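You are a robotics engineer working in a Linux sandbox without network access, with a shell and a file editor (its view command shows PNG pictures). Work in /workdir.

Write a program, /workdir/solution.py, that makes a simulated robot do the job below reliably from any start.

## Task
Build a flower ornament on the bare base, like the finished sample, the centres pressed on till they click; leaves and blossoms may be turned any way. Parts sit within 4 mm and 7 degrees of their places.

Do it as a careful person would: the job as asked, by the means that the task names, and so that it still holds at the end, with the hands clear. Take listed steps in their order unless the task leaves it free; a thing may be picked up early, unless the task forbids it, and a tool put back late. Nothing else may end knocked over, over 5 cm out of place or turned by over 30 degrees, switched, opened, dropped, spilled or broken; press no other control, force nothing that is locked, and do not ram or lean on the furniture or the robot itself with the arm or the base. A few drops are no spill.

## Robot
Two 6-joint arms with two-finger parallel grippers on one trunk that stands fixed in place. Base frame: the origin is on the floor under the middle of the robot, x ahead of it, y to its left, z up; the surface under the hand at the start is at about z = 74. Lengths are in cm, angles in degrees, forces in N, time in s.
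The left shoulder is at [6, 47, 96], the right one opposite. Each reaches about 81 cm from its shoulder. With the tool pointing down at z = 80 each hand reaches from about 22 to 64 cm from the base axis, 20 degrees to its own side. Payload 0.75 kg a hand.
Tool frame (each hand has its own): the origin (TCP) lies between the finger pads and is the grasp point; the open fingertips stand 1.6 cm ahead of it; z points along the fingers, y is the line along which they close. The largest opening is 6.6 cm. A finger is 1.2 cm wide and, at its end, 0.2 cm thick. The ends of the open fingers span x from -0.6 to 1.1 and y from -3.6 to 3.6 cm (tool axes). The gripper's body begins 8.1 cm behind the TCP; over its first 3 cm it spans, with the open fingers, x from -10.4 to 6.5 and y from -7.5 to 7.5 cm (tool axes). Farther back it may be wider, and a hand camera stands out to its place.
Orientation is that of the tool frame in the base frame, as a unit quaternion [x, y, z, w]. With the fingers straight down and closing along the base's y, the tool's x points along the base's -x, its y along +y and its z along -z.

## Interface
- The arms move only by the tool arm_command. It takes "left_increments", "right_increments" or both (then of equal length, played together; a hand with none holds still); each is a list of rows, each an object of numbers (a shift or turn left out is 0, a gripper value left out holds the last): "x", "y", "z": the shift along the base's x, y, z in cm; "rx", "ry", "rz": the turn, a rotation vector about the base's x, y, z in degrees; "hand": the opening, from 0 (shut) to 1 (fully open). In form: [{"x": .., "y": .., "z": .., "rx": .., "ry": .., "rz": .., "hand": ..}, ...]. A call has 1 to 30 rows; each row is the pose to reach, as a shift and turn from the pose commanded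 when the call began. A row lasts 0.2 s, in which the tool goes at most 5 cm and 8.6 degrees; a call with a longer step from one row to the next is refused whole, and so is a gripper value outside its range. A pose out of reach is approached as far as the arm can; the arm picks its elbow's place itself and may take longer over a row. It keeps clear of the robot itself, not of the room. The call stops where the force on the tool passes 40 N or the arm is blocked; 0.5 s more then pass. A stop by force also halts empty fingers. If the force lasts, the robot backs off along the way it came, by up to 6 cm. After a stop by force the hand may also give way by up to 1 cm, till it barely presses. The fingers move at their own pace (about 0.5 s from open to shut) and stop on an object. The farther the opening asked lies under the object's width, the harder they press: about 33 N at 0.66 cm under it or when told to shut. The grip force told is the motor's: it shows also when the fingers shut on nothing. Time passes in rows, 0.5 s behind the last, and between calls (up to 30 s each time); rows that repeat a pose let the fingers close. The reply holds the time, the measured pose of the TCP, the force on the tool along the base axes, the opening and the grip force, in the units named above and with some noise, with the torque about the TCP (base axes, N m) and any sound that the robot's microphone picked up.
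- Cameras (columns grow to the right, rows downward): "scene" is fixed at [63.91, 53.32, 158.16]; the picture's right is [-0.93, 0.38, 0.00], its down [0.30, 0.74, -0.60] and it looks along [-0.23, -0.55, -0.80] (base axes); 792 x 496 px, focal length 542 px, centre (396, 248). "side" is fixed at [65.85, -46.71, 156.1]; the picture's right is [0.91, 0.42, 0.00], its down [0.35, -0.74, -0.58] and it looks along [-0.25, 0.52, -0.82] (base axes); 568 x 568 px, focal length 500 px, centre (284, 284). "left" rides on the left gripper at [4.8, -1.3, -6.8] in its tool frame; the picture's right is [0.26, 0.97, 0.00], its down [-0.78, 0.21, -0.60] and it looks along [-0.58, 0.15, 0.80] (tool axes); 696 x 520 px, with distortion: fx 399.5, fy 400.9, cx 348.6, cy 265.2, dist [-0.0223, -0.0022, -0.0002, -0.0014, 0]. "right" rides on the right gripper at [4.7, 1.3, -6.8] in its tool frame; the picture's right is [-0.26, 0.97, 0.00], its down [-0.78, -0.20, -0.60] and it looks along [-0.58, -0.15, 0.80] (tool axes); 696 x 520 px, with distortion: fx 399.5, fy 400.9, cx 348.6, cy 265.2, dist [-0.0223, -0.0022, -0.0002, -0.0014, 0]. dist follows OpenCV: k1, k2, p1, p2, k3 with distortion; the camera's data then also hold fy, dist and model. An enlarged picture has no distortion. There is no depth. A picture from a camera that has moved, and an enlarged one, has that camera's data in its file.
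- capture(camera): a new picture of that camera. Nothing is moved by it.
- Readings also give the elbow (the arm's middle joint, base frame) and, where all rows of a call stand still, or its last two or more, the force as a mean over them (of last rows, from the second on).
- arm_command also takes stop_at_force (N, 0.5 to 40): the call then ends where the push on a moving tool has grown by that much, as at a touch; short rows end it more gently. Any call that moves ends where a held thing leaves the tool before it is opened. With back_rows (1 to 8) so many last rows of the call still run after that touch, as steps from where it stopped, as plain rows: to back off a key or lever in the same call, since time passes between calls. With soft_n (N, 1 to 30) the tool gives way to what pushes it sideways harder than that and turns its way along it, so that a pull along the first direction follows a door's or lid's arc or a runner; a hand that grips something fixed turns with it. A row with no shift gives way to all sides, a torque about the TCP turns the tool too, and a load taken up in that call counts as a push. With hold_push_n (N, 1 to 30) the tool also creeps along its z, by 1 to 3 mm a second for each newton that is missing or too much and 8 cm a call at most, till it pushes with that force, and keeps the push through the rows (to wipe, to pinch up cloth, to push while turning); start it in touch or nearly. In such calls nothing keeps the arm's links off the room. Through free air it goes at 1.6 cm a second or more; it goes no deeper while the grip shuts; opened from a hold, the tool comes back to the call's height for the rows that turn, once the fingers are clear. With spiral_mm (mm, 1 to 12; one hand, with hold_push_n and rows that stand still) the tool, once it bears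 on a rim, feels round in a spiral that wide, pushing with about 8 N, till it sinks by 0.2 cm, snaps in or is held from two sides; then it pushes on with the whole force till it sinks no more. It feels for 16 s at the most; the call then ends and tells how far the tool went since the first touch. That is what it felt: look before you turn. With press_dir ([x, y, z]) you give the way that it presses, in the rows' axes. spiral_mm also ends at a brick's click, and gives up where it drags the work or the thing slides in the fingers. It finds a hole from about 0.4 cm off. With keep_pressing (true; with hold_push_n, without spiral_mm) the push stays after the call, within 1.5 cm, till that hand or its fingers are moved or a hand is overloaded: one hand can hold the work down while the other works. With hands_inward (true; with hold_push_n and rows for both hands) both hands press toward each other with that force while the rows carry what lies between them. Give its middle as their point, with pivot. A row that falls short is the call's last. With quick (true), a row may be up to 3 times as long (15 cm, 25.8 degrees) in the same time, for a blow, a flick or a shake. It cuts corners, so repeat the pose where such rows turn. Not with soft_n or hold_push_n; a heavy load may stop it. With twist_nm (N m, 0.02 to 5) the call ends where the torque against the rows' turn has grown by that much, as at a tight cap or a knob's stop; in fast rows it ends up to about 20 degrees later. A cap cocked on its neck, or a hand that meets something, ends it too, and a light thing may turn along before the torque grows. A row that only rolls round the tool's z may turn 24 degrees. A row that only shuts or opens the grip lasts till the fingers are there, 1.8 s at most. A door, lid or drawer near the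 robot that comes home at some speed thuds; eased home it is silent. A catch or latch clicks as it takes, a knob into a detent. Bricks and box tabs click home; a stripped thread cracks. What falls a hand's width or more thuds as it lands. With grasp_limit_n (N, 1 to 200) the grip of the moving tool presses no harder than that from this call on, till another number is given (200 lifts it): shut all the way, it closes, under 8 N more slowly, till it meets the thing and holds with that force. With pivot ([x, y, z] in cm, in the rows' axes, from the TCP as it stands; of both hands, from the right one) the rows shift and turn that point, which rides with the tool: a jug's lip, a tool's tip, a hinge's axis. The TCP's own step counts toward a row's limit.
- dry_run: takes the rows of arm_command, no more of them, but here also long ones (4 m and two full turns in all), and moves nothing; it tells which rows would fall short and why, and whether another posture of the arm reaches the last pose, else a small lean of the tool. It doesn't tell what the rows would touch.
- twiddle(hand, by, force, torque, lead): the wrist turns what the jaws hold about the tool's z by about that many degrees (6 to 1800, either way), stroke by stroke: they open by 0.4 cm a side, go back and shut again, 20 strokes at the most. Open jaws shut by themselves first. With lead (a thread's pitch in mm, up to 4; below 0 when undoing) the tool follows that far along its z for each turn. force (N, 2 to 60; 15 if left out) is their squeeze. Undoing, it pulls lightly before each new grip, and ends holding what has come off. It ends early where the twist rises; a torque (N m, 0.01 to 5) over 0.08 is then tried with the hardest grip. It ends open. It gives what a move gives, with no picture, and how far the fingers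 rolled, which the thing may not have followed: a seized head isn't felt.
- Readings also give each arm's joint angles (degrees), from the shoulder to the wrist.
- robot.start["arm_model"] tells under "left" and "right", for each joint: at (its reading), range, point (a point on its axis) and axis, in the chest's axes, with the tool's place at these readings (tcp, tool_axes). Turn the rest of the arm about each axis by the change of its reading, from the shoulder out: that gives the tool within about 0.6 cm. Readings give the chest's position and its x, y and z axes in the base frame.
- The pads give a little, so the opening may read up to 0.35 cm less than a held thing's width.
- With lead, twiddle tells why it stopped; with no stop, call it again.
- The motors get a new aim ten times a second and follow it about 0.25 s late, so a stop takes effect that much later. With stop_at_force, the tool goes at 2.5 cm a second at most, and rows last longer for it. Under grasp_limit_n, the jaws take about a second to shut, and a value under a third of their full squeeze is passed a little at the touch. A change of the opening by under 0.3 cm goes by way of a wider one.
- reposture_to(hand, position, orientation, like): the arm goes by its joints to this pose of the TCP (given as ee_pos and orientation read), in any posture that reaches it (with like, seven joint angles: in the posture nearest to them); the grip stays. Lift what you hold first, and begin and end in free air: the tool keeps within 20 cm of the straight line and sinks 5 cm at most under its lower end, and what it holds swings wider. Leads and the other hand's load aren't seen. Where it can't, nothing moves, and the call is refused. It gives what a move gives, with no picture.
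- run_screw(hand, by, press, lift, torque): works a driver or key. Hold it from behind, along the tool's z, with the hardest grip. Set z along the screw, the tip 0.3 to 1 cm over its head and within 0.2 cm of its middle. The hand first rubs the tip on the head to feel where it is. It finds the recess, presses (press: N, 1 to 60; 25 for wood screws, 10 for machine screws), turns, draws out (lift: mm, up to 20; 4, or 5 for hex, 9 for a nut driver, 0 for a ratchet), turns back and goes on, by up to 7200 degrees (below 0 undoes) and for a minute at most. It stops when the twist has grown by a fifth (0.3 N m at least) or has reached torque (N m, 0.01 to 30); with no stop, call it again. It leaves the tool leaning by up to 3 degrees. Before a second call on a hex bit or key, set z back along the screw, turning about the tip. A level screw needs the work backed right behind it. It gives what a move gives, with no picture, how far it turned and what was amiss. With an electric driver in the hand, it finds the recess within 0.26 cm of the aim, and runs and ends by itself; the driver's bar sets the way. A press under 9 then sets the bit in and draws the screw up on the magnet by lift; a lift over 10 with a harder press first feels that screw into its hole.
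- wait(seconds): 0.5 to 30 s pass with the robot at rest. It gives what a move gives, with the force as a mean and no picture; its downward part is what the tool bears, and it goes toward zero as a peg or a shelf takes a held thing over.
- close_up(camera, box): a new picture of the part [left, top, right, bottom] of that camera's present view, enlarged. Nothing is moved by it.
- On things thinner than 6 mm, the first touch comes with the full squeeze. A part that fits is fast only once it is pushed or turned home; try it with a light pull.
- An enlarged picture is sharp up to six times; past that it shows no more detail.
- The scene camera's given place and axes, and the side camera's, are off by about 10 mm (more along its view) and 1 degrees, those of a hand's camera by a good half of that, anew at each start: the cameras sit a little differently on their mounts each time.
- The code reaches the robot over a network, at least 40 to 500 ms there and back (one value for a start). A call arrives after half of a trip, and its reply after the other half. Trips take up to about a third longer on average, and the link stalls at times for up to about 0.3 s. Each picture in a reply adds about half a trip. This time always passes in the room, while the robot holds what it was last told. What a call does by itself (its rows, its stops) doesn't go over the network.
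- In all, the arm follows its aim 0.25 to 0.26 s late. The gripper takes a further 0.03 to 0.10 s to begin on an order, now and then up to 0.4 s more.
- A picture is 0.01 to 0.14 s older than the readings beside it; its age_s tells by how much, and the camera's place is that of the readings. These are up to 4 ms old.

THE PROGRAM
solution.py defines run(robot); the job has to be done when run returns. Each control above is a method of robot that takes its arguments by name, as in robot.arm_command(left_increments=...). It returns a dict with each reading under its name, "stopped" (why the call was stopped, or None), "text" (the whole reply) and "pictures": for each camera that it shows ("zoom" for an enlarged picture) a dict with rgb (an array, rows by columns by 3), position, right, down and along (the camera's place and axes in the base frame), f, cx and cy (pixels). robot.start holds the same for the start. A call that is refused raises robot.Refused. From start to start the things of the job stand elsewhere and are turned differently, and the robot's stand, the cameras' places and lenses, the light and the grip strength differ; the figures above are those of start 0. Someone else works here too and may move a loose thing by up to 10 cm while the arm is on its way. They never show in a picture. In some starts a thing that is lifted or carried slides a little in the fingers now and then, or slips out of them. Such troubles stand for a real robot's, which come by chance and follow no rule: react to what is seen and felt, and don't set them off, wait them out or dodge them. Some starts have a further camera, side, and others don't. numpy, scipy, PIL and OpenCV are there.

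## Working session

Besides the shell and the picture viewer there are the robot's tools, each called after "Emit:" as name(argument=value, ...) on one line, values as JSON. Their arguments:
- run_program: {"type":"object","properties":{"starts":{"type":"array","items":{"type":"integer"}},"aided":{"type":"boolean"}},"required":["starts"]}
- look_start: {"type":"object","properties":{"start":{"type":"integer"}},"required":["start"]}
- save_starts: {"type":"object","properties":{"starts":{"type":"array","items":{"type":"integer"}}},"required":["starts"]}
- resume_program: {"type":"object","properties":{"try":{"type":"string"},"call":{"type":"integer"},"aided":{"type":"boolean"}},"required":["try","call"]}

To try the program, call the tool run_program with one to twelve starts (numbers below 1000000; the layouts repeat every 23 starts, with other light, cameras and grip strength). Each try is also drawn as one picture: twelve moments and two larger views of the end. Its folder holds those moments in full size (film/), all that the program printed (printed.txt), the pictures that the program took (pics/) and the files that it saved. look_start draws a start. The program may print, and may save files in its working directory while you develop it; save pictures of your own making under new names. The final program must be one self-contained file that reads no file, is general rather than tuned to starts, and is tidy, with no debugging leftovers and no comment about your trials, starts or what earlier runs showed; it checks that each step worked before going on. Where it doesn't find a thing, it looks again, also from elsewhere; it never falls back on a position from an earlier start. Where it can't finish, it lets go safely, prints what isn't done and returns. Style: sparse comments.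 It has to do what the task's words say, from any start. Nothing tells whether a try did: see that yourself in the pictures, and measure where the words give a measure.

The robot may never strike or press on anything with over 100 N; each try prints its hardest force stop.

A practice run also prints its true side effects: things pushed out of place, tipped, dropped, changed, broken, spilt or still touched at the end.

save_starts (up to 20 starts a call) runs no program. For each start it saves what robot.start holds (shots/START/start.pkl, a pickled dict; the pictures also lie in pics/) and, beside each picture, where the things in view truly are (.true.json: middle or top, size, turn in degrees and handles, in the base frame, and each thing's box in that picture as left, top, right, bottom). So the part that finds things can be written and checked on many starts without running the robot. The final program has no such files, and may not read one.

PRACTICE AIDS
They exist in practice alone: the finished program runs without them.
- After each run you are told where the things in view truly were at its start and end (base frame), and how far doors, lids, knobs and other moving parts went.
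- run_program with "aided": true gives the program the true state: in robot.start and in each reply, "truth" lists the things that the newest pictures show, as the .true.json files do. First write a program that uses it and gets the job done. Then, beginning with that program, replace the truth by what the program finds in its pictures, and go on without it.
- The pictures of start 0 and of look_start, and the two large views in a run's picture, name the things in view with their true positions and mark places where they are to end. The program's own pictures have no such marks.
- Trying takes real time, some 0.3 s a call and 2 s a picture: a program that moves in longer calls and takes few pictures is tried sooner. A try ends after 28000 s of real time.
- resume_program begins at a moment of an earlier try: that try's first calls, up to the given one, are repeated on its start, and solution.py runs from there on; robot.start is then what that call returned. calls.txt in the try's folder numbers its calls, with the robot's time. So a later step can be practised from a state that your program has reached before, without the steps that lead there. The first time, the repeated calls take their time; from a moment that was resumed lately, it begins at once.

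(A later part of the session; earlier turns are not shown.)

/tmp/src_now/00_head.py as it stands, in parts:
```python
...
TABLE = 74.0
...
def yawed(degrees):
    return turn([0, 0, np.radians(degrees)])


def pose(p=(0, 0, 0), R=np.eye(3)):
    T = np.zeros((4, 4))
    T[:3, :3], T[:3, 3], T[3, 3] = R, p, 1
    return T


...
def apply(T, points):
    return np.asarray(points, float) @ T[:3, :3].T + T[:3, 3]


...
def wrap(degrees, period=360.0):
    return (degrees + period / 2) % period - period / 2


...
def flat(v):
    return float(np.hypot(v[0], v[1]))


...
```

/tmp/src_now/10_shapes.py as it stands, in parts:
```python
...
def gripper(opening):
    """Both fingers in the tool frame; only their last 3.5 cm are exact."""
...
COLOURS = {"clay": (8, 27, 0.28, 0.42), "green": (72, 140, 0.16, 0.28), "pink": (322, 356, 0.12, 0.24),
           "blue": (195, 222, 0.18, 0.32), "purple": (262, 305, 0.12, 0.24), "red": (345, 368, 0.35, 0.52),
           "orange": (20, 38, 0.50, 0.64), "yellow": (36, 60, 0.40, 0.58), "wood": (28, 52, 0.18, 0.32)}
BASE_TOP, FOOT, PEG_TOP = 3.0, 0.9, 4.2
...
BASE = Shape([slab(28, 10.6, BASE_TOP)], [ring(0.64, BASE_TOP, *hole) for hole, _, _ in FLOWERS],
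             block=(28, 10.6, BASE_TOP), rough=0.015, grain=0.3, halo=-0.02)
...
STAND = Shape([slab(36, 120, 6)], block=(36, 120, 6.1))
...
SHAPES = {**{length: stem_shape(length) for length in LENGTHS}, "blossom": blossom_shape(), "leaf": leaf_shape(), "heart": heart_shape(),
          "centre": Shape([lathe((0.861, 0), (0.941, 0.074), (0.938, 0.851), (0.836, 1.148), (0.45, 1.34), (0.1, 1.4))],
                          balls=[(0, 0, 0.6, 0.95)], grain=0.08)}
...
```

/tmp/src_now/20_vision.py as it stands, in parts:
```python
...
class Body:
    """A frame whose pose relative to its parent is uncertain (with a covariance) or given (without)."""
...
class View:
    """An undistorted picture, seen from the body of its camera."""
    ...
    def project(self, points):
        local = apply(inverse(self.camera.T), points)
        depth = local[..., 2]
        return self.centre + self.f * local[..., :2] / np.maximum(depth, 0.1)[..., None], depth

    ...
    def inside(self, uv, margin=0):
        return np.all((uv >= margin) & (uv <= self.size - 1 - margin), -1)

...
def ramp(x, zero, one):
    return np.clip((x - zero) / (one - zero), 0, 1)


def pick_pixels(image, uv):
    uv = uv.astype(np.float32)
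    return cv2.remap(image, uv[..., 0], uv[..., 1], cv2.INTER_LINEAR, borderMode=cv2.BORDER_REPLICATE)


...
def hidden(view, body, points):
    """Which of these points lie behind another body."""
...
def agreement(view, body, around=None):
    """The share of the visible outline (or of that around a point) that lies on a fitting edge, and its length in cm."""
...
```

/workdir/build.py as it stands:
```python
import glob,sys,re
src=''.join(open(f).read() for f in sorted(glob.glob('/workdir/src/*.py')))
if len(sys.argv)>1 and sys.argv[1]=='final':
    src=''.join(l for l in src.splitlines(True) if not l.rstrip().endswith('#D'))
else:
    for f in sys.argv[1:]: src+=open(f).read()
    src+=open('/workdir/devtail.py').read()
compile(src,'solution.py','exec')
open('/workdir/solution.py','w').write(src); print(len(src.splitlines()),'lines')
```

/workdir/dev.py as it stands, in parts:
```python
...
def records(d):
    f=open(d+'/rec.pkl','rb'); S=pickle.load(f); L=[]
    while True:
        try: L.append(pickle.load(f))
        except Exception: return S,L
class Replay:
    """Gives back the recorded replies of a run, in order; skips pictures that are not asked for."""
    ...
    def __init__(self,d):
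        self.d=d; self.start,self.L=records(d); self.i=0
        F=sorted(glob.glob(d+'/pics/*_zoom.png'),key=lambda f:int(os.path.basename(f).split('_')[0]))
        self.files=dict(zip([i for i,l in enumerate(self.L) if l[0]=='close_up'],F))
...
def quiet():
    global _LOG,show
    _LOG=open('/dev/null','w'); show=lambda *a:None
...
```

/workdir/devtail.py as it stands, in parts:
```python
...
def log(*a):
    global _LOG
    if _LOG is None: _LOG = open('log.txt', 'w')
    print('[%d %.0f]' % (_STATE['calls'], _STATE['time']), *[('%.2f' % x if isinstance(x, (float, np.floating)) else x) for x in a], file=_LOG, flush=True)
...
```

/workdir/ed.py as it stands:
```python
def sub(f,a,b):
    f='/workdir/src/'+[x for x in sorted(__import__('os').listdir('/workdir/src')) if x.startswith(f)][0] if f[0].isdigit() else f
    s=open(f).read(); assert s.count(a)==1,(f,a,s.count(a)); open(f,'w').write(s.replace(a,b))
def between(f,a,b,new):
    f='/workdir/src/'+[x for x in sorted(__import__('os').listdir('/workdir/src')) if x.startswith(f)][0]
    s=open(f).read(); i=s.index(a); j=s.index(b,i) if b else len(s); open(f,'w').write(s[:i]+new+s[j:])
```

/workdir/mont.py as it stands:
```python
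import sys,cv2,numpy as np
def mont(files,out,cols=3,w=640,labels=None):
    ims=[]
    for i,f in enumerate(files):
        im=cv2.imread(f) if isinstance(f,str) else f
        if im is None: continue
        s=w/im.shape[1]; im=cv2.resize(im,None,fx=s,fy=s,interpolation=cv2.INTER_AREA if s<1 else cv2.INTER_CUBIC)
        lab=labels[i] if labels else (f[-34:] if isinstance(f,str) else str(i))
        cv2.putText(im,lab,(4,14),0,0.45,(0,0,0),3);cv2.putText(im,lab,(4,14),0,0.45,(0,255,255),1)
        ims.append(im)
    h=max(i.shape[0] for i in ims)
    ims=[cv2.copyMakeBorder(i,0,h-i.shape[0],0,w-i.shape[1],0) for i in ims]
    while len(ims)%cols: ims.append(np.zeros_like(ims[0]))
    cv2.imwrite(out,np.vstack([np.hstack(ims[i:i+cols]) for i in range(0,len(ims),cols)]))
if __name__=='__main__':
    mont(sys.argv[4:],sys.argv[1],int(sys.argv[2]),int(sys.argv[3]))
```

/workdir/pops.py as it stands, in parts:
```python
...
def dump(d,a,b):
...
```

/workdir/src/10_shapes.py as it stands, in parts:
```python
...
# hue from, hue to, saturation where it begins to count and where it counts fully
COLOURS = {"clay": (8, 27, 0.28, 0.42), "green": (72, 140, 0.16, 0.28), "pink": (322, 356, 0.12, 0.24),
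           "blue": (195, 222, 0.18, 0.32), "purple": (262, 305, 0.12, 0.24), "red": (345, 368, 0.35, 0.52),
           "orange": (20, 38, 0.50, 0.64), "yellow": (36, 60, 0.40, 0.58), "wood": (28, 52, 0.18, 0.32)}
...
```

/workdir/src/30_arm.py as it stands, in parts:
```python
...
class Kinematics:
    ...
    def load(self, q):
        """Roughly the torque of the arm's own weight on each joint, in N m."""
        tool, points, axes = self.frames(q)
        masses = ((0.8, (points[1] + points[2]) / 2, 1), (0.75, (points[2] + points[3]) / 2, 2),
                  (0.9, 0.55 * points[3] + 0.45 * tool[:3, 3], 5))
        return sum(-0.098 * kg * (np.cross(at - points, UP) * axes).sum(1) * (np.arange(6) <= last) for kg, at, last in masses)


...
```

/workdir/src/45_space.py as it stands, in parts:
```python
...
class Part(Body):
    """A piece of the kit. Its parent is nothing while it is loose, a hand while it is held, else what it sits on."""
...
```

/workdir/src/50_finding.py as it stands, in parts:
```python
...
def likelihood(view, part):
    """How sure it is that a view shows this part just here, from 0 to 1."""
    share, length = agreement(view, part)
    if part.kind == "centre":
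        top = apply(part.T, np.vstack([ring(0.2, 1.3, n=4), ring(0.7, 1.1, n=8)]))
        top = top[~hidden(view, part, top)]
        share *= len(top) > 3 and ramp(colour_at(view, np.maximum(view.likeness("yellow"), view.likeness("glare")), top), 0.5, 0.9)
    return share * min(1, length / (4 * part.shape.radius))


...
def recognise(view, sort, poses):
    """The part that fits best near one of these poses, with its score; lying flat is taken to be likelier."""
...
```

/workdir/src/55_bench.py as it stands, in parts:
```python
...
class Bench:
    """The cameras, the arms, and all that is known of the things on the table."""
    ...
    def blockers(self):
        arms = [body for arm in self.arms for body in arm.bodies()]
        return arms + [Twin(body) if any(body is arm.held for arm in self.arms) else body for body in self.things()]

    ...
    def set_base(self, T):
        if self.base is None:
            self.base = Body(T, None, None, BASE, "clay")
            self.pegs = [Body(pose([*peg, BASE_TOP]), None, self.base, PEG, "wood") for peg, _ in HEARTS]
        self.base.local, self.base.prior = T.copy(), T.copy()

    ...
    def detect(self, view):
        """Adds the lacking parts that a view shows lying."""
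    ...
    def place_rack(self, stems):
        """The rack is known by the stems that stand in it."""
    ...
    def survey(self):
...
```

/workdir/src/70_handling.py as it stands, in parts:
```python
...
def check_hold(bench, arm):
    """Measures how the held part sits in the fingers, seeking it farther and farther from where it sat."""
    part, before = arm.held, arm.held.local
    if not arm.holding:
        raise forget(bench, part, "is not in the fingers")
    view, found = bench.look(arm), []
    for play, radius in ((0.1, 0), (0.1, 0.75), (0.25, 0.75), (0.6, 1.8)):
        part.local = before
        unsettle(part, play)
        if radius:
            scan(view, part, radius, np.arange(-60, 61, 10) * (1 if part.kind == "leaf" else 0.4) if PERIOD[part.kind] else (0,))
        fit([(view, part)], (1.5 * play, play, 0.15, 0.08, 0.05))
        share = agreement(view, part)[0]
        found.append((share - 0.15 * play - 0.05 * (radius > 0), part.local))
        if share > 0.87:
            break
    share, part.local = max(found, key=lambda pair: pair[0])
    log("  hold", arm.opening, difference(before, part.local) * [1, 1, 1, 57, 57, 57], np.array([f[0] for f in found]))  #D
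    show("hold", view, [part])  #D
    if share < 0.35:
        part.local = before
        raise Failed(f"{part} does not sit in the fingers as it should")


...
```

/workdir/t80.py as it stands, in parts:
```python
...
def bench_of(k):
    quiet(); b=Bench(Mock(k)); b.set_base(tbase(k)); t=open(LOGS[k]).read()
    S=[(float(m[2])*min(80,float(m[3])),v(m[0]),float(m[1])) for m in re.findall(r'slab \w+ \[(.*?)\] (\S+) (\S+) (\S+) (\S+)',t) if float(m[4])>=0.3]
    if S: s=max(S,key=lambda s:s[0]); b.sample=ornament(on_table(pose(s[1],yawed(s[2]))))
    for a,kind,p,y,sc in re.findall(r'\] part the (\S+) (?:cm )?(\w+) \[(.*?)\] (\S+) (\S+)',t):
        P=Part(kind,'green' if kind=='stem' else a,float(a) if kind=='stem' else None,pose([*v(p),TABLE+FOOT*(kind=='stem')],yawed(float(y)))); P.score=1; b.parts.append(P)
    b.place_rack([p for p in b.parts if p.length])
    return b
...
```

```bash
cd /workdir && python3 - <<'EOF'
import pickle,numpy as np
o=pickle.load(open('/workdir/hue0.pkl','rb'))+pickle.load(open('/workdir/hue1.pkl','rb'))
np.set_printoptions(precision=2,suppress=True,linewidth=200)
for r in sorted([r for r in o if r[2]=='pink'],key=lambda r:r[5])[:10]: print(*r[:4],np.array(r[4:]))
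for r in sorted([r for r in o if r[2]=='pink'],key=lambda r:-r[5])[:4]: print(*r[:4],np.array(r[4:]))
for r in sorted([r for r in o if r[2]=='purple' and not(r[0]=='036_start136' and r[1]>505)],key=lambda r:-r[5])[:14]: print(*r[:4],np.array(r[4:]))
for r in sorted([r for r in o if r[2]=='purple'],key=lambda r:r[5])[:3]: print(*r[:4],np.array(r[4:]))
for r in sorted([r for r in o if r[2]=='yellow'],key=lambda r:r[5])[:4]: print(*r[:4],np.array(r[4:]))
for r in sorted([r for r in o if r[2]=='blue'],key=lambda r:r[11])[:3]: print(*r[:4],np.array(r[4:]))
for r in sorted([r for r in o if r[2]=='green'],key=lambda r:r[11])[:3]: print(*r[:4],np.array(r[4:]))
EOF
grep -h "spot the p[iu]" runs/036_start13[16]/log.txt runs/036_start145/log.txt | awk '$1<"[6"' | head -40; grep -n "^\[20[3-8] " runs/035_start122/log.txt | cut -c1-170; ls t2*.py t3*.py | tr '\n' ' '; ls sv | head -5; ls sv | wc -l
```

```text
036_start132 329 pink blossom [319.18 320.24 331.77   0.32   0.33   0.41   0.46   0.81   0.98   0.86]
036_start132 331 pink blossom [326.93 327.98 329.78   0.4    0.41   0.41   0.29   0.99   0.98   0.86]
036_start144 370 pink blossom [330.35 334.   337.03   0.23   0.42   0.44   0.28   0.95   0.95   0.8 ]
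036_start144 372 pink blossom [322.54 334.52 339.26   0.12   0.25   0.43   0.55   0.66   0.85   0.8 ]
036_start131 339 pink blossom [337.7  339.17 344.92   0.34   0.37   0.48   0.82   1.     0.98   0.83]
035_start125 292 pink blossom [338.27 339.38 342.95   0.38   0.4    0.45   0.55   1.     0.97   0.99]
035_start115 328 pink blossom [337.18 339.88 343.75   0.24   0.35   0.46   0.56   0.86   0.89   0.85]
036_start136 387 pink blossom [339.22 341.06 342.81   0.37   0.39   0.42   0.77   0.84   0.98   0.98]
035_start125 294 pink blossom [338.27 341.33 343.44   0.34   0.41   0.45   0.63   0.98   0.98   0.99]
033_start111 284 pink blossom [337.44 341.46 342.5    0.42   0.43   0.44   0.47   1.     0.98   0.95]
035_start120 338 pink blossom [357.35 358.6  359.55   0.55   0.56   0.56   0.47   0.69   0.95   1.2 ]
035_start121 531 pink blossom [346.06 355.36 357.36   0.34   0.41   0.46   1.22   0.86   0.88   1.04]
035_start120 340 pink blossom [353.18 354.99 357.72   0.54   0.55   0.56   0.37   0.91   0.86   1.2 ]
036_start136 389 pink blossom [348.4  353.47 354.56   0.39   0.44   0.45   1.27   0.96   0.91   0.98]
036_start145 447 purple blossom [307.34 316.66 322.71   0.     0.03   0.34   1.19   0.07   0.26   0.86]
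036_start131 498 purple blossom [307.01 310.05 314.6    0.33   0.34   0.35   0.64   0.38   0.3    0.93]
036_start136 500 purple blossom [308.03 309.81 317.87   0.33   0.34   0.35   0.65   0.36   0.29   1.06]
036_start131 521 purple blossom [305.37 307.31 312.4    0.33   0.34   0.35   0.67   0.59   0.55   0.93]
035_start124 665 purple blossom [304.96 306.39 311.39   0.33   0.34   0.34   0.57   0.67   0.44   0.86]
036_start131 496 purple blossom [303.36 306.37 314.14   0.32   0.33   0.34   0.84   0.59   0.45   0.93]
036_start145 471 purple blossom [277.14 297.57 300.48   0.31   0.32   0.4    0.66   0.96   0.92   0.86]
035_start124 663 purple blossom [282.17 295.46 302.03   0.3    0.33   0.35   0.46   0.92   0.64   0.86]
033_start99 410 purple blossom [286.78 292.22 298.3    0.22   0.28   0.36   0.57   0.88   0.8    1.05]
035_start120 475 purple blossom [291.24 292.21 293.54   0.31   0.34   0.34   0.71   0.99   0.94   0.85]
033_start113 518 purple blossom [290.98 292.09 294.95   0.33   0.34   0.35   0.54   0.99   0.95   0.93]
033_start113 516 purple blossom [278.12 287.83 290.25   0.32   0.35   0.39   0.51   0.99   0.98   0.93]
035_start121 638 purple blossom [284.13 286.38 293.24   0.31   0.35   0.36   0.54   0.99   0.95   0.8 ]
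033_start99 413 purple blossom [283.82 285.87 291.53   0.33   0.36   0.37   0.52   0.98   0.96   1.05]
035_start115 481 purple blossom [263.86 264.74 268.47   0.42   0.43   0.44   0.37   0.98   0.98   0.85]
036_start130 415 purple blossom [262.84 268.47 271.65   0.41   0.43   0.46   0.4    0.96   0.98   0.98]
036_start145 469 purple blossom [263.24 269.55 273.37   0.39   0.41   0.44   0.44   0.97   0.97   0.86]
033_start113 412 yellow centre [21.94 31.88 47.83  0.2   0.28  0.5   0.35  0.17  0.98  0.88]
035_start120 500 yellow centre [33.93 34.37 34.96  0.86  0.87  0.87  0.48  0.8   0.93  1.2 ]
035_start120 498 yellow centre [34.25 34.64 34.93  0.85  0.86  0.86  0.46  0.83  0.94  1.2 ]
035_start120 363 yellow centre [34.48 34.82 35.16  0.85  0.86  0.87  0.43  0.85  0.98  1.2 ]
033_start113 647 blue blossom [ 39.56 209.63 211.06   0.28   0.43   0.46   0.58   0.63   0.98   0.88]
035_start120 599 blue blossom [209.12 210.52 211.83   0.06   0.44   0.49   0.41   0.66   0.98   0.85]
036_start145 611 blue blossom [211.49 212.16 212.86   0.04   0.5    0.53   0.54   0.76   0.98   0.86]
036_start145 423 green leaf [ 39.61  94.29 111.01   0.09   0.23   0.49   0.61   0.29   0.84   0.86]
034_start22 353 green leaf [ 87.64  94.39 117.83   0.05   0.23   0.42   0.53   0.52   0.8    0.76]
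034_start22 213 green leaf [81.09 87.44 98.35  0.2   0.27  0.46  0.37  0.63  0.84  0.76]
[45 70]   spot the pink blossom [31.58  9.95 74.51] -19.56 0.07 13.93 0.94
[45 70]   spot the pink blossom [60.83 -8.32 74.53] -6.50 0.04 7.95 0.46
[45 70]   spot the purple blossom [ 67.67 -16.93  74.53] 5.35 0.16 7.02 0.67
[45 70]   spot the purple blossom [ 67.72 -16.92  74.53] 4.41 0.09 6.58 0.74
[45 70]   spot the purple blossom [ 67.78 -17.04  74.53] 2.11 0.07 6.00 0.63
[45 70]   spot the purple blossom [ 67.6  -17.24  74.52] 5.37 0.10 9.57 0.57
[45 70]   spot the purple blossom [ 67.68 -17.24  74.51] 5.47 0.24 10.14 0.54
[45 70]   spot the purple blossom [ 67.68 -17.16  74.52] 5.54 0.10 13.05 0.50
[46 70]   spot the purple blossom [ 67.88 -17.28  74.58] 5.17 0.65 36.93 0.59
[47 70]   spot the purple blossom [ 67.99 -17.    74.57] 5.69 0.57 40.88 0.60
[49 70]   spot the purple blossom [ 67.88 -17.21  74.53] 5.61 0.07 15.04 0.61
[50 70]   spot the purple blossom [ 67.95 -17.06  74.54] 5.07 0.19 11.12 0.80
[437 868]   spot the purple blossom [ 67.88 -17.2   74.52] 5.60 0.02 14.02 0.61
[438 868]   spot the purple blossom [ 67.97 -17.05  74.55] 5.38 0.32 14.17 0.72
[439 868]   spot the purple blossom [ 67.88 -17.21  74.53] 5.61 0.07 15.04 0.62
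[486 940]   spot the purple blossom [ 67.87 -17.28  74.59] 5.15 0.64 36.93 0.58
[487 940]   spot the purple blossom [ 67.99 -17.    74.58] 5.76 0.70 40.88 0.58
[509 981]   spot the purple blossom [31.89 10.67 75.17] -30.69 0.42 11.53 1.00
[44 60]   spot the pink blossom [31.65  5.46 74.55] 4.06 0.04 13.32 0.90
[44 60]   spot the pink blossom [63.42 -2.05 74.55] 13.29 0.07 8.20 0.34
[44 60]   spot the purple blossom [ 44.81 -26.76  74.54] -13.95 0.39 8.24 0.81
[44 60]   spot the purple blossom [ 44.77 -26.65  74.61] -13.98 0.34 8.26 0.83
[511 887]   spot the purple blossom [37.43 -0.81 75.59] 32.47 1.04 16.69 0.96
[534 926]   spot the purple blossom [37.49  0.09 74.55] -40.07 0.37 16.52 0.96
[558 968]   spot the purple blossom [34.76  6.41 75.47] 1.13 0.83 16.18 0.95
[580 1006]   spot the purple blossom [34.44  6.38 75.35] 0.97 0.89 16.17 0.95
[46 64]   spot the pink blossom [41.34 -0.07 74.53] -30.35 0.02 13.42 0.65
[46 64]   spot the pink blossom [41.34 -0.05 74.55] -30.56 0.21 12.90 0.95
[46 64]   spot the pink blossom [ 45.7  -37.43  74.55] -31.03 0.12 9.17 0.55
[46 64]   spot the purple blossom [ 41.84 -24.05  74.54] 25.88 0.18 10.76 0.93
[459 880]   spot the purple blossom [37.88  1.36 75.33] 32.04 0.07 15.21 0.94
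258:[203 415]   hold 5.52 [-0.04  0.07  0.06  0.26  0.2  -0.42] [0.81 0.76 0.74 0.69]
259:[206 426]   hold 5.52 [-0.32 -0.28 -0.15 -1.56  1.66 -0.06] [0.19 0.77 0.75 0.69]
t2.py t20.py t21.py t22.py t23.py t24.py t25.py t26.py t27.py t28.py t29.py t3.py t30.py t31.py t32.py t33.py t34.py t35.py t36.py t37.py t38.py t39.py 020_start0.pkl
020_start1.pkl
020_start10.pkl
020_start2.pkl
020_start3.pkl
22
```

```bash
cd /workdir && grep -H "\] part the" runs/03[3-6]*/log.txt | awk '$NF<0.81' | sed 's/runs.//; s/.log.txt:/ /' | cut -c1-110; df -h . | tail -1; cat > t90.py <<'EOF'
# store the survey views of runs, with the parts as found
from dev import *
import re,time
os.makedirs('sv2',exist_ok=True)
for d in sorted(glob.glob('runs/03[3-6]*'))[::-1][int(sys.argv[1])::2]:
    if not os.path.exists(d+'/rec.pkl') or not glob.glob(d+'/pics/*_zoom.png'): continue
    quiet(); R=Replay(d); b=Bench(R); t=time.time(); kept=[]
    def find_stems(views): kept.extend(views); raise Stop
    b.find_stems=find_stems
    try: b.survey()
    except Stop: pass
    except Exception as e: print(d,'ERR',repr(e)); continue
    parts=[(a,kind,[float(x) for x in p.split()],float(y)) for a,kind,p,y,sc in re.findall(r'\] part the (\S+) (?:cm )?(\w+) \[(.*?)\] (\S+) (\S+)',open(d+'/log.txt').read())]
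    V=[(dict(v.picture,rgb=cv2.imencode('.png',v.picture['rgb'])[1]),v.camera.T,v.gain*255,[x.T for x in v.blockers[:1]] if v.camera.parent else []) for v in kept]
    pickle.dump((V,parts,b.base.T),open('sv2/'+d[5:]+'.pkl','wb')); print(d,len(V),'%.0f'%(time.time()-t),flush=True)
EOF
(python3 t90.py 0 > a.txt 2>&1 &) ; python3 t90.py 1 > b.txt 2>&1; sleep 20; cat a.txt b.txt | tr '\n' ';'
```

```text
033_start126 [56 64] part the purple blossom [ 72.72 -27.09] 11.09 0.80
033_start126 [56 64] part the yellow centre [ 63.52 -39.22] 0.00 0.50
034_start11 [48 64] part the white blossom [ 45.23 -12.15] -7.76 0.76
034_start21 [46 67] part the blue blossom [35.71 26.12] -17.63 0.80
035_start115 [50 63] part the yellow centre [60.41 -7.28] -0.00 0.80
035_start117 [45 63] part the white blossom [ 59.84 -21.42] 25.95 0.80
035_start124 [48 60] part the green leaf [ 44.64 -27.87] 63.07 0.80
035_start125 [49 61] part the yellow centre [56.28 26.33] 0.00 0.80
036_start128 [47 61] part the red heart [ 43.37 -32.83] -169.99 0.80
036_start129 [48 60] part the white blossom [ 29.29 -15.93] 7.05 0.78
036_start131 [50 70] part the purple blossom [ 67.79 -17.08] 5.07 0.80
036_start132 [58 66] part the purple blossom [ 45.25 -20.08] 4.58 0.80
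036_start136 [44 60] part the green leaf [ 37.41 -19.49] -0.82 0.80
036_start144 [71 91] part the yellow centre [56.06  8.08] -0.00 0.50
/dev/vda        252G  8.1G   74G  10% /
runs/036_start145 18 10;runs/036_start137 18 10;runs/036_start135 18 9;runs/036_start132 18 8;runs/036_start130 18 10;runs/036_start128 18 10;runs/035_start149 18 9;runs/035_start124 18 11;runs/035_start122 18 11;runs/035_start120 18 9;runs/035_start118 18 8;runs/035_start116 18 9;runs/034_start4 18 8;runs/034_start21 18 9;runs/033_start99 18 9;runs/033_start113 18 9;runs/036_start144 18 9;runs/036_start136 18 10;runs/036_start134 18 10;runs/036_start131 18 9;runs/036_start129 18 11;runs/036_start127 18 10;runs/035_start125 18 9;runs/035_start123 18 10;runs/035_start121 18 9;runs/035_start119 18 8;runs/035_start117 18 8;runs/035_start115 18 8;runs/034_start22 18 8;runs/034_start11 18 8;runs/033_start126 18 9;runs/033_start111 18 8;
```

```bash
cd /workdir && cat > t91.py <<'EOF'
# hue of the pink and purple blossoms in the survey views, and their scores under old and wide colour limits
from dev import *
quiet(); rows=[]
def hue_of(view,part):
    pts=apply(part.T,part.shape.middle+0.85*(part.shape.cloud-part.shape.middle)); pts=pts[~hidden(view,part,pts)]
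    uv=view.project(pts)[0]; uv=uv[view.inside(uv,2)]
    if len(uv)<5: return 0,0,0
    return cv2.cvtColor(pick_pixels(view.rgb,uv[None]).mean(1,keepdims=True),cv2.COLOR_RGB2HSV)[0,0]
OLD=dict(COLOURS)
for f in sorted(glob.glob('sv2/*.pkl'))[int(sys.argv[1])::2]:
    V,parts,B=pickle.load(open(f,'rb'))
    for i,(p,T,g,bl) in enumerate(V):
        p=dict(p,rgb=cv2.imdecode(p['rgb'],1))
        blockers=[Body(B,shape=BASE)]+[Body(t,shape=gripper(6.6)) for t in bl]+[Body(pose([*at,TABLE+FOOT]),shape=SHAPES[float(a)]) for a,k,at,y in parts if k=='stem']
        for a,kind,at,yaw in parts:
            if a not in ('pink','purple'): continue
            res=[]
            for wide in (1,0):
                COLOURS.update(OLD)
                if wide: COLOURS.update(purple=(258,322,0.12,0.24),pink=(318,358,0.12,0.24))
                v=View(p,Body(T),g,blockers); P=Part(kind,a,None,pose([*at,TABLE],yawed(yaw)))
                if v.project(P.middle)[1]<5 or agreement(v,P)[1]<13: break
                P=recognise(v,P.sort,[P.T]); res.append(P.score)
                if wide: h=hue_of(v,P)
            else: rows.append((f[4:-4],i,a,*h,*res))
pickle.dump(rows,open('id%s.pkl'%sys.argv[1],'wb'))
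EOF
(python3 t91.py 0 &) ; python3 t91.py 1; sleep 10; python3 - <<'EOF'
import pickle,numpy as np
o=pickle.load(open('/workdir/id0.pkl','rb'))+pickle.load(open('/workdir/id1.pkl','rb'))
np.set_printoptions(precision=2,suppress=True,linewidth=200); P=(0,1,5,25,50,75,95,99,100)
for c in ('pink','purple'):
    A=np.array([r[3:] for r in o if r[2]==c and r[6]>0.55]); A[:,0]=(A[:,0]-120)%360+120
    print(c,len(A),'hue',np.percentile(A[:,0],P).round(),'wide',np.percentile(A[:,3],P[:5]),'old',np.percentile(A[:,4],P[:5]))
for r in sorted([r for r in o if r[2]=='pink' and r[6]>0.55],key=lambda r:(r[3]-120)%360)[:8]: print(*r[:3],np.array(r[3:]))
for r in sorted([r for r in o if r[2]=='purple' and r[6]>0.55],key=lambda r:-((r[3]-120)%360))[:14]: print(*r[:3],np.array(r[3:]))
EOF
```

```text
Traceback (most recent call last):
  File "<stdin>", line 2, in <module>
FileNotFoundError: [Errno 2] No such file or directory: '/workdir/id0.pkl'
```

```bash
cd /workdir && while pgrep -f "t91.py" >/dev/null; do sleep 2; done; cat > t92.py <<'EOF'
import pickle,numpy as np
o=pickle.load(open('/workdir/id0.pkl','rb'))+pickle.load(open('/workdir/id1.pkl','rb'))
np.set_printoptions(precision=2,suppress=True,linewidth=200); P=(0,1,5,25,50,75,95,99,100)
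for c in ('pink','purple'):
    A=np.array([r[3:] for r in o if r[2]==c and r[6]>0.55]); A[:,0]=(A[:,0]-120)%360+120
    print(c,len(A),'hue',np.percentile(A[:,0],P).round(),'wide',np.percentile(A[:,3],P[:5]),'old',np.percentile(A[:,4],P[:5]))
for r in sorted([r for r in o if r[2]=='pink' and r[6]>0.55],key=lambda r:(r[3]-120)%360)[:8]: print(*r[:3],np.array(r[3:]))
for r in sorted([r for r in o if r[2]=='purple' and r[6]>0.55],key=lambda r:-((r[3]-120)%360))[:14]: print(*r[:3],np.array(r[3:]))
EOF
python3 t92.py
```

```text
pink 208 hue [325. 328. 335. 343. 346. 348. 350. 354. 358.] wide [0.56 0.6  0.65 0.79 0.92] old [0.56 0.58 0.66 0.79 0.92]
purple 273 hue [266. 271. 275. 278. 280. 284. 307. 314. 323.] wide [0.58 0.63 0.68 0.75 0.82] old [0.05 0.17 0.52 0.72 0.81]
035_start115 14 pink [325.49   0.2    0.53   0.72   0.7 ]
035_start115 16 pink [327.4    0.14   0.67   0.57   0.57]
035_start115 0 pink [328.39   0.21   0.55   0.85   0.84]
035_start115 6 pink [329.55   0.19   0.61   0.93   0.93]
036_start144 2 pink [331.53   0.42   0.37   0.82   0.82]
036_start144 3 pink [333.97   0.42   0.35   0.98   0.98]
034_start22 5 pink [334.     0.41   0.34   0.92   0.93]
036_start144 4 pink [334.53   0.43   0.32   0.94   0.94]
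035_start120 0 purple [322.98   0.42   0.3    0.89   0.05]
035_start120 4 purple [320.68   0.42   0.31   0.92   0.05]
035_start149 7 purple [314.05   0.37   0.44   0.7    0.23]
035_start149 4 purple [313.94   0.37   0.46   0.7    0.17]
035_start149 6 purple [313.83   0.37   0.45   0.79   0.17]
035_start149 5 purple [313.53   0.37   0.48   0.76   0.24]
035_start149 3 purple [313.3    0.37   0.47   0.79   0.28]
035_start121 16 purple [313.29   0.3    0.93   0.72   0.58]
035_start149 0 purple [313.15   0.37   0.48   0.74   0.24]
035_start149 2 purple [313.05   0.38   0.44   0.79   0.3 ]
035_start149 1 purple [312.47   0.38   0.42   0.78   0.31]
035_start121 5 purple [309.58   0.29   1.     0.67   0.5 ]
036_start132 11 purple [307.56   0.33   0.63   0.7    0.52]
036_start131 11 purple [307.21   0.33   0.71   0.78   0.45]
```

```bash
cd /workdir && cat > x17.py <<'EOF'
from ed import *
sub('10','"pink": (322, 356,','"pink": (318, 358,')
sub('10','"purple": (262, 305,','"purple": (258, 324,')
sub('50','''    return share * min(1, length / (4 * part.shape.radius))
''','''    if part.colour in ("pink", "purple"):  # purple in warm light comes close to pink in blue shade
        inner = apply(part.T, 0.85 * part.shape.cloud)
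        colours = pick_pixels(view.rgb, view.project(inner[None])[0]) * ~hidden(view, part, inner)[:, None]
        hue = cv2.cvtColor(colours.mean(1, keepdims=True), cv2.COLOR_RGB2HSV)[0, 0, 0]
        share *= ramp(wrap(hue - 324) * (1 if part.colour == "pink" else -1), -22, 13)
    return share * min(1, length / (4 * part.shape.radius))
''')
sub('70','''    if share < 0.35:
        part.local = before
''','''    if share < 0.35 - 0.06 * sum(sort == part.sort for sort, _ in bench.falls):  # if it never shows well, the light may be poor
        part.local = before
''')
EOF
python3 x17.py && python3 build.py && python3 lint.py | tail -2; cat > t93.py <<'EOF'
# detection on stored survey views: are all parts found where they were, with the right colours?
from dev import *
quiet()
for f in sorted(glob.glob('sv2/*.pkl'))[int(sys.argv[1])::2]:
    V,parts,B=pickle.load(open(f,'rb')); b=Bench.__new__(Bench)
    b.base=b.rack=None; b.stand=Body(pose([0,0,77.3]),shape=STAND); b.pegs,b.sample,b.parts,b.slots,b.tried,b.misses,b.falls=[],[],[],{},[],[],[]; b.set_base(B)
    for a,k,at,y in parts:
        if k=='stem': P=Part(k,'green',float(a),pose([*at,TABLE+FOOT])); P.score=1; b.parts.append(P)
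    b.place_rack(list(b.parts))
    for p,T,g,bl in V:
        if bl: b.detect(View(dict(p,rgb=cv2.imdecode(p['rgb'],1)),Body(T),g,[Body(t,shape=gripper(6.6)) for t in bl]))
    out=[]
    for P in b.parts:
        if P.colour in('pink','purple','red'):
            a,k,at,y=min(parts,key=lambda q:flat(P.T[:2,3]-q[2])); out.append('%s %.2f%s'%(P.colour,P.score,'' if a==P.colour and flat(P.T[:2,3]-at)<1.5 else ' WRONG(%s)'%P.T[:2,3].round()))
    print(f[4:-4],*sorted(out),flush=True)
EOF
(python3 t93.py 0 > a.txt 2>&1 &) ; python3 t93.py 1; while pgrep -f "t93.py" >/dev/null; do sleep 2; done; cat a.txt
```

```text
2766 lines
undefined set()
lines 2683 longest [135, 136, 136, 136, 136, 136, 137, 137, 137, 138] over 140: 0
033_start113 pink 0.85 purple 0.82 red 0.86
033_start99 pink 0.99 purple 0.86 red 0.57 WRONG([79.  7.]) red 0.84
034_start21 pink 0.86 purple 0.82 red 0.84
034_start4 pink 0.94 purple 0.84 red 0.51 WRONG([76. 20.]) red 0.57 WRONG([73. 21.]) red 0.90
035_start116 pink 0.96 purple 0.88 red 1.00
035_start118 pink 0.86 purple 0.87 red 0.57 WRONG([76. 11.]) red 0.83
035_start120 pink 0.92 purple 0.67 red 0.53 WRONG([66. 35.]) red 0.55 WRONG([ 50. -46.]) red 0.93
035_start122 pink 0.98 purple 0.88 red 0.61 WRONG([79.  9.]) red 0.85
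035_start124 pink 0.87 purple 0.94 red 0.99
035_start149 pink 0.98 purple 0.89 red 0.89
036_start128 pink 0.96 purple 0.82 red 0.56 WRONG([ 77. -10.]) red 0.80
036_start130 pink 0.99 purple 0.81 red 0.84
036_start132 pink 0.94 purple 0.81 red 0.84
036_start135 pink 0.97 purple 0.83 red 0.83
036_start137 pink 0.96 purple 0.84 red 0.54 WRONG([ 50. -47.]) red 0.60 WRONG([66. 36.]) red 0.91
036_start145 pink 0.95 purple 0.93 red 0.93
033_start111 pink 0.99 purple 0.99 red 0.91
033_start126 pink 0.97 purple 0.80 red 0.90
034_start11 pink 0.99 purple 0.89 red 0.81
034_start22 pink 0.93 purple 0.81 red 0.52 WRONG([ 50. -47.]) red 0.57 WRONG([67. 36.]) red 0.85
035_start115 pink 0.75 purple 0.81 red 0.51 WRONG([ 50. -37.]) red 0.52 WRONG([ 50. -40.]) red 0.78
035_start117 pink 0.90 purple 0.88 red 0.55 WRONG([76. -3.]) red 0.82
035_start119 pink 0.95 purple 0.82 red 0.82
035_start121 pink 0.96 purple 0.82 red 0.51 WRONG([ 48. -45.]) red 0.56 WRONG([78. -0.]) red 0.62 WRONG([76.  3.]) red 0.63 WRONG([60. 41.]) red 0.64 WRONG([73.  2.]) red 0.64 WRONG([76.  8.]) red 0.94
035_start123 pink 0.81 purple 0.85 red 0.82
035_start125 pink 0.95 purple 0.82 red 0.81
036_start127 pink 0.88 purple 0.96 red 0.82
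036_start129 pink 0.85 purple 0.83 red 0.83
036_start131 pink 0.94 purple 0.90 red 0.84
036_start134 pink 0.94 purple 0.95 red 0.90
036_start136 pink 0.88 purple 0.83 red 0.88
036_start144 pink 0.83 purple 0.81 red 0.50 WRONG([ 48. -44.]) red 0.51 WRONG([ 45. -42.]) red 0.57 WRONG([79.  5.]) red 0.61 WRONG([76.  1.]) red 0.67 WRONG([75.  8.]) red 0.69 WRONG([74.  3.]) red 0.96
```

```bash
cd /workdir && for s in 127 131 132 136 144 145; do echo == $s; grep -E "MOVE|FAILED|NO WAY|  !|askew|stroke" runs/036_start$s/log.txt | grep -v snap | grep -B1 -A1 -E "FAILED|NO WAY|  !|askew|stroke" | grep -v "purple blossom" | grep -v '^--' | cut -c1-170 | head -14; done
```

```text
== 127
[79 128] MOVE the orange heart [ 43.77 -18.18  74.  ] -2.80 right (-42, np.float64(0.39), -0.0) 37 to the orange heart 
[88 146] FAILED the orange heart can't be put on as it is held
[102 173] MOVE the orange heart [33.09 13.73 74.01] -0.04 left (-90, np.float64(-0.64), -0.0) 19 to the orange heart 
[274 476] MOVE the green leaf [30.67  1.36 74.  ] -0.05 right (180, 0.0, 0.0) 19 to the leaf on the 11.6 cm stem 
[277 493] FAILED the green leaf is not where it was taken to be
[279 497] MOVE the green leaf [37.19 -6.08 74.  ] -0.31 right (14, 0.0, -0.15) 26 to the leaf on the 11.6 cm stem 
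== 131
[178 356] MOVE the green leaf [38.76 -7.2  74.  ] -0.11 right (0, 0.0, 0.0) 26 to the leaf on the 9.6 cm stem 
[181 367] FAILED the green leaf is not where it was taken to be
[184 372] MOVE the green leaf [33.19 -6.88 74.01] -0.11 right (0, 0.0, 0.0) 26 to the leaf on the 9.6 cm stem 
== 132
[450 851] MOVE the yellow centre [24.07 17.97 74.  ] -2.01 right (120, 0.0, 0.0) 42 to the centre on the 13.6 cm stem 
[452 860] FAILED the yellow centre lies otherwise than planned
[452 860] MOVE the yellow centre [24.1  18.21 74.  ] -2.16 right (120, 0.0, 0.0) 48 to the centre on the 13.6 cm stem 
== 136
[154 284] MOVE the green leaf [ 64.61 -11.3   74.01] -4.06 right (90, 0.0, -2.0) 32 to [ 30. -14.  74.] 
[169 330]   ! right stopped in row 24 (right hand): the held thing left the tool; the commanded pose is now the measured one stopped in row 24 (right hand): the held thin
[169 330]   ! short [-3.09  3.47  8.25 -0.08 -0.18 -0.51] [  42.3   37.5   77.8   14.6   77.4 -114.4]
[169 330] FAILED the right arm was stopped: stopped in row 24 (right hand): the held thing left the tool; the commanded pose is now the measured one
[189 346] MOVE the green leaf [ 37.51 -14.61  76.81] -4.09 right (180, 0.0, 0.0) 56 to [ 30. -14.  74.] 
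[192 363] FAILED the green leaf is not where it was taken to be
[209 380] MOVE the 9.6 cm stem [43.16 18.73 74.82] -0.30 left (84, 0.0, 0.0) 47 to the 9.6 cm stem 
[627 1088] MOVE the 15.6 cm stem [48.57 18.82 74.82] -0.09 left (60, 0.0, 0.0) 38 to the 15.6 cm stem 
== 144
[334 549] MOVE the pink blossom [34.04 -0.94 74.01] -0.01 left (324, -0.57, 0.0) 26 to the blossom on the 11.6 cm stem 
[343 567]   ! left stopped in row 8 (left hand): the held thing left the tool; the commanded pose is now the measured one stopped in row 8 (left hand): the held thing lef
[343 567]   ! short [-1.32 -0.44 -1.59  0.01 -0.03 -0.01] [ 64.3  38.9  90.8 -23.8  27.6  43.6]
[343 567] FAILED the left arm was stopped: stopped in row 8 (left hand): the held thing left the tool; the commanded pose is now the measured one
[361 587] MOVE the pink blossom [33.34 -0.51 74.  ] -0.03 left (288, 0.57, 0.0) 26 to the blossom on the 11.6 cm stem 
== 145
[118 218] MOVE the green leaf [ 62.91 -14.23  74.01] -4.65 right (70, 0.0, -3.5) 26 to [ 32. -15.  74.] 
[126 249]   askew 1.32
[128 252] FAILED the green leaf did not come to rest between the fingers
[128 252] MOVE drag the green leaf [ 62.96 -14.12  74.01] -4.76 right 104.00 28 [ 0. -2. -0.]
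[130 259] FAILED the green leaf lies otherwise than planned
[130 259] MOVE the green leaf [ 61.24 -14.06  74.02] -3.72 right (0, 0.0, 0.0) 26 to [33.  2. 74.] 
```

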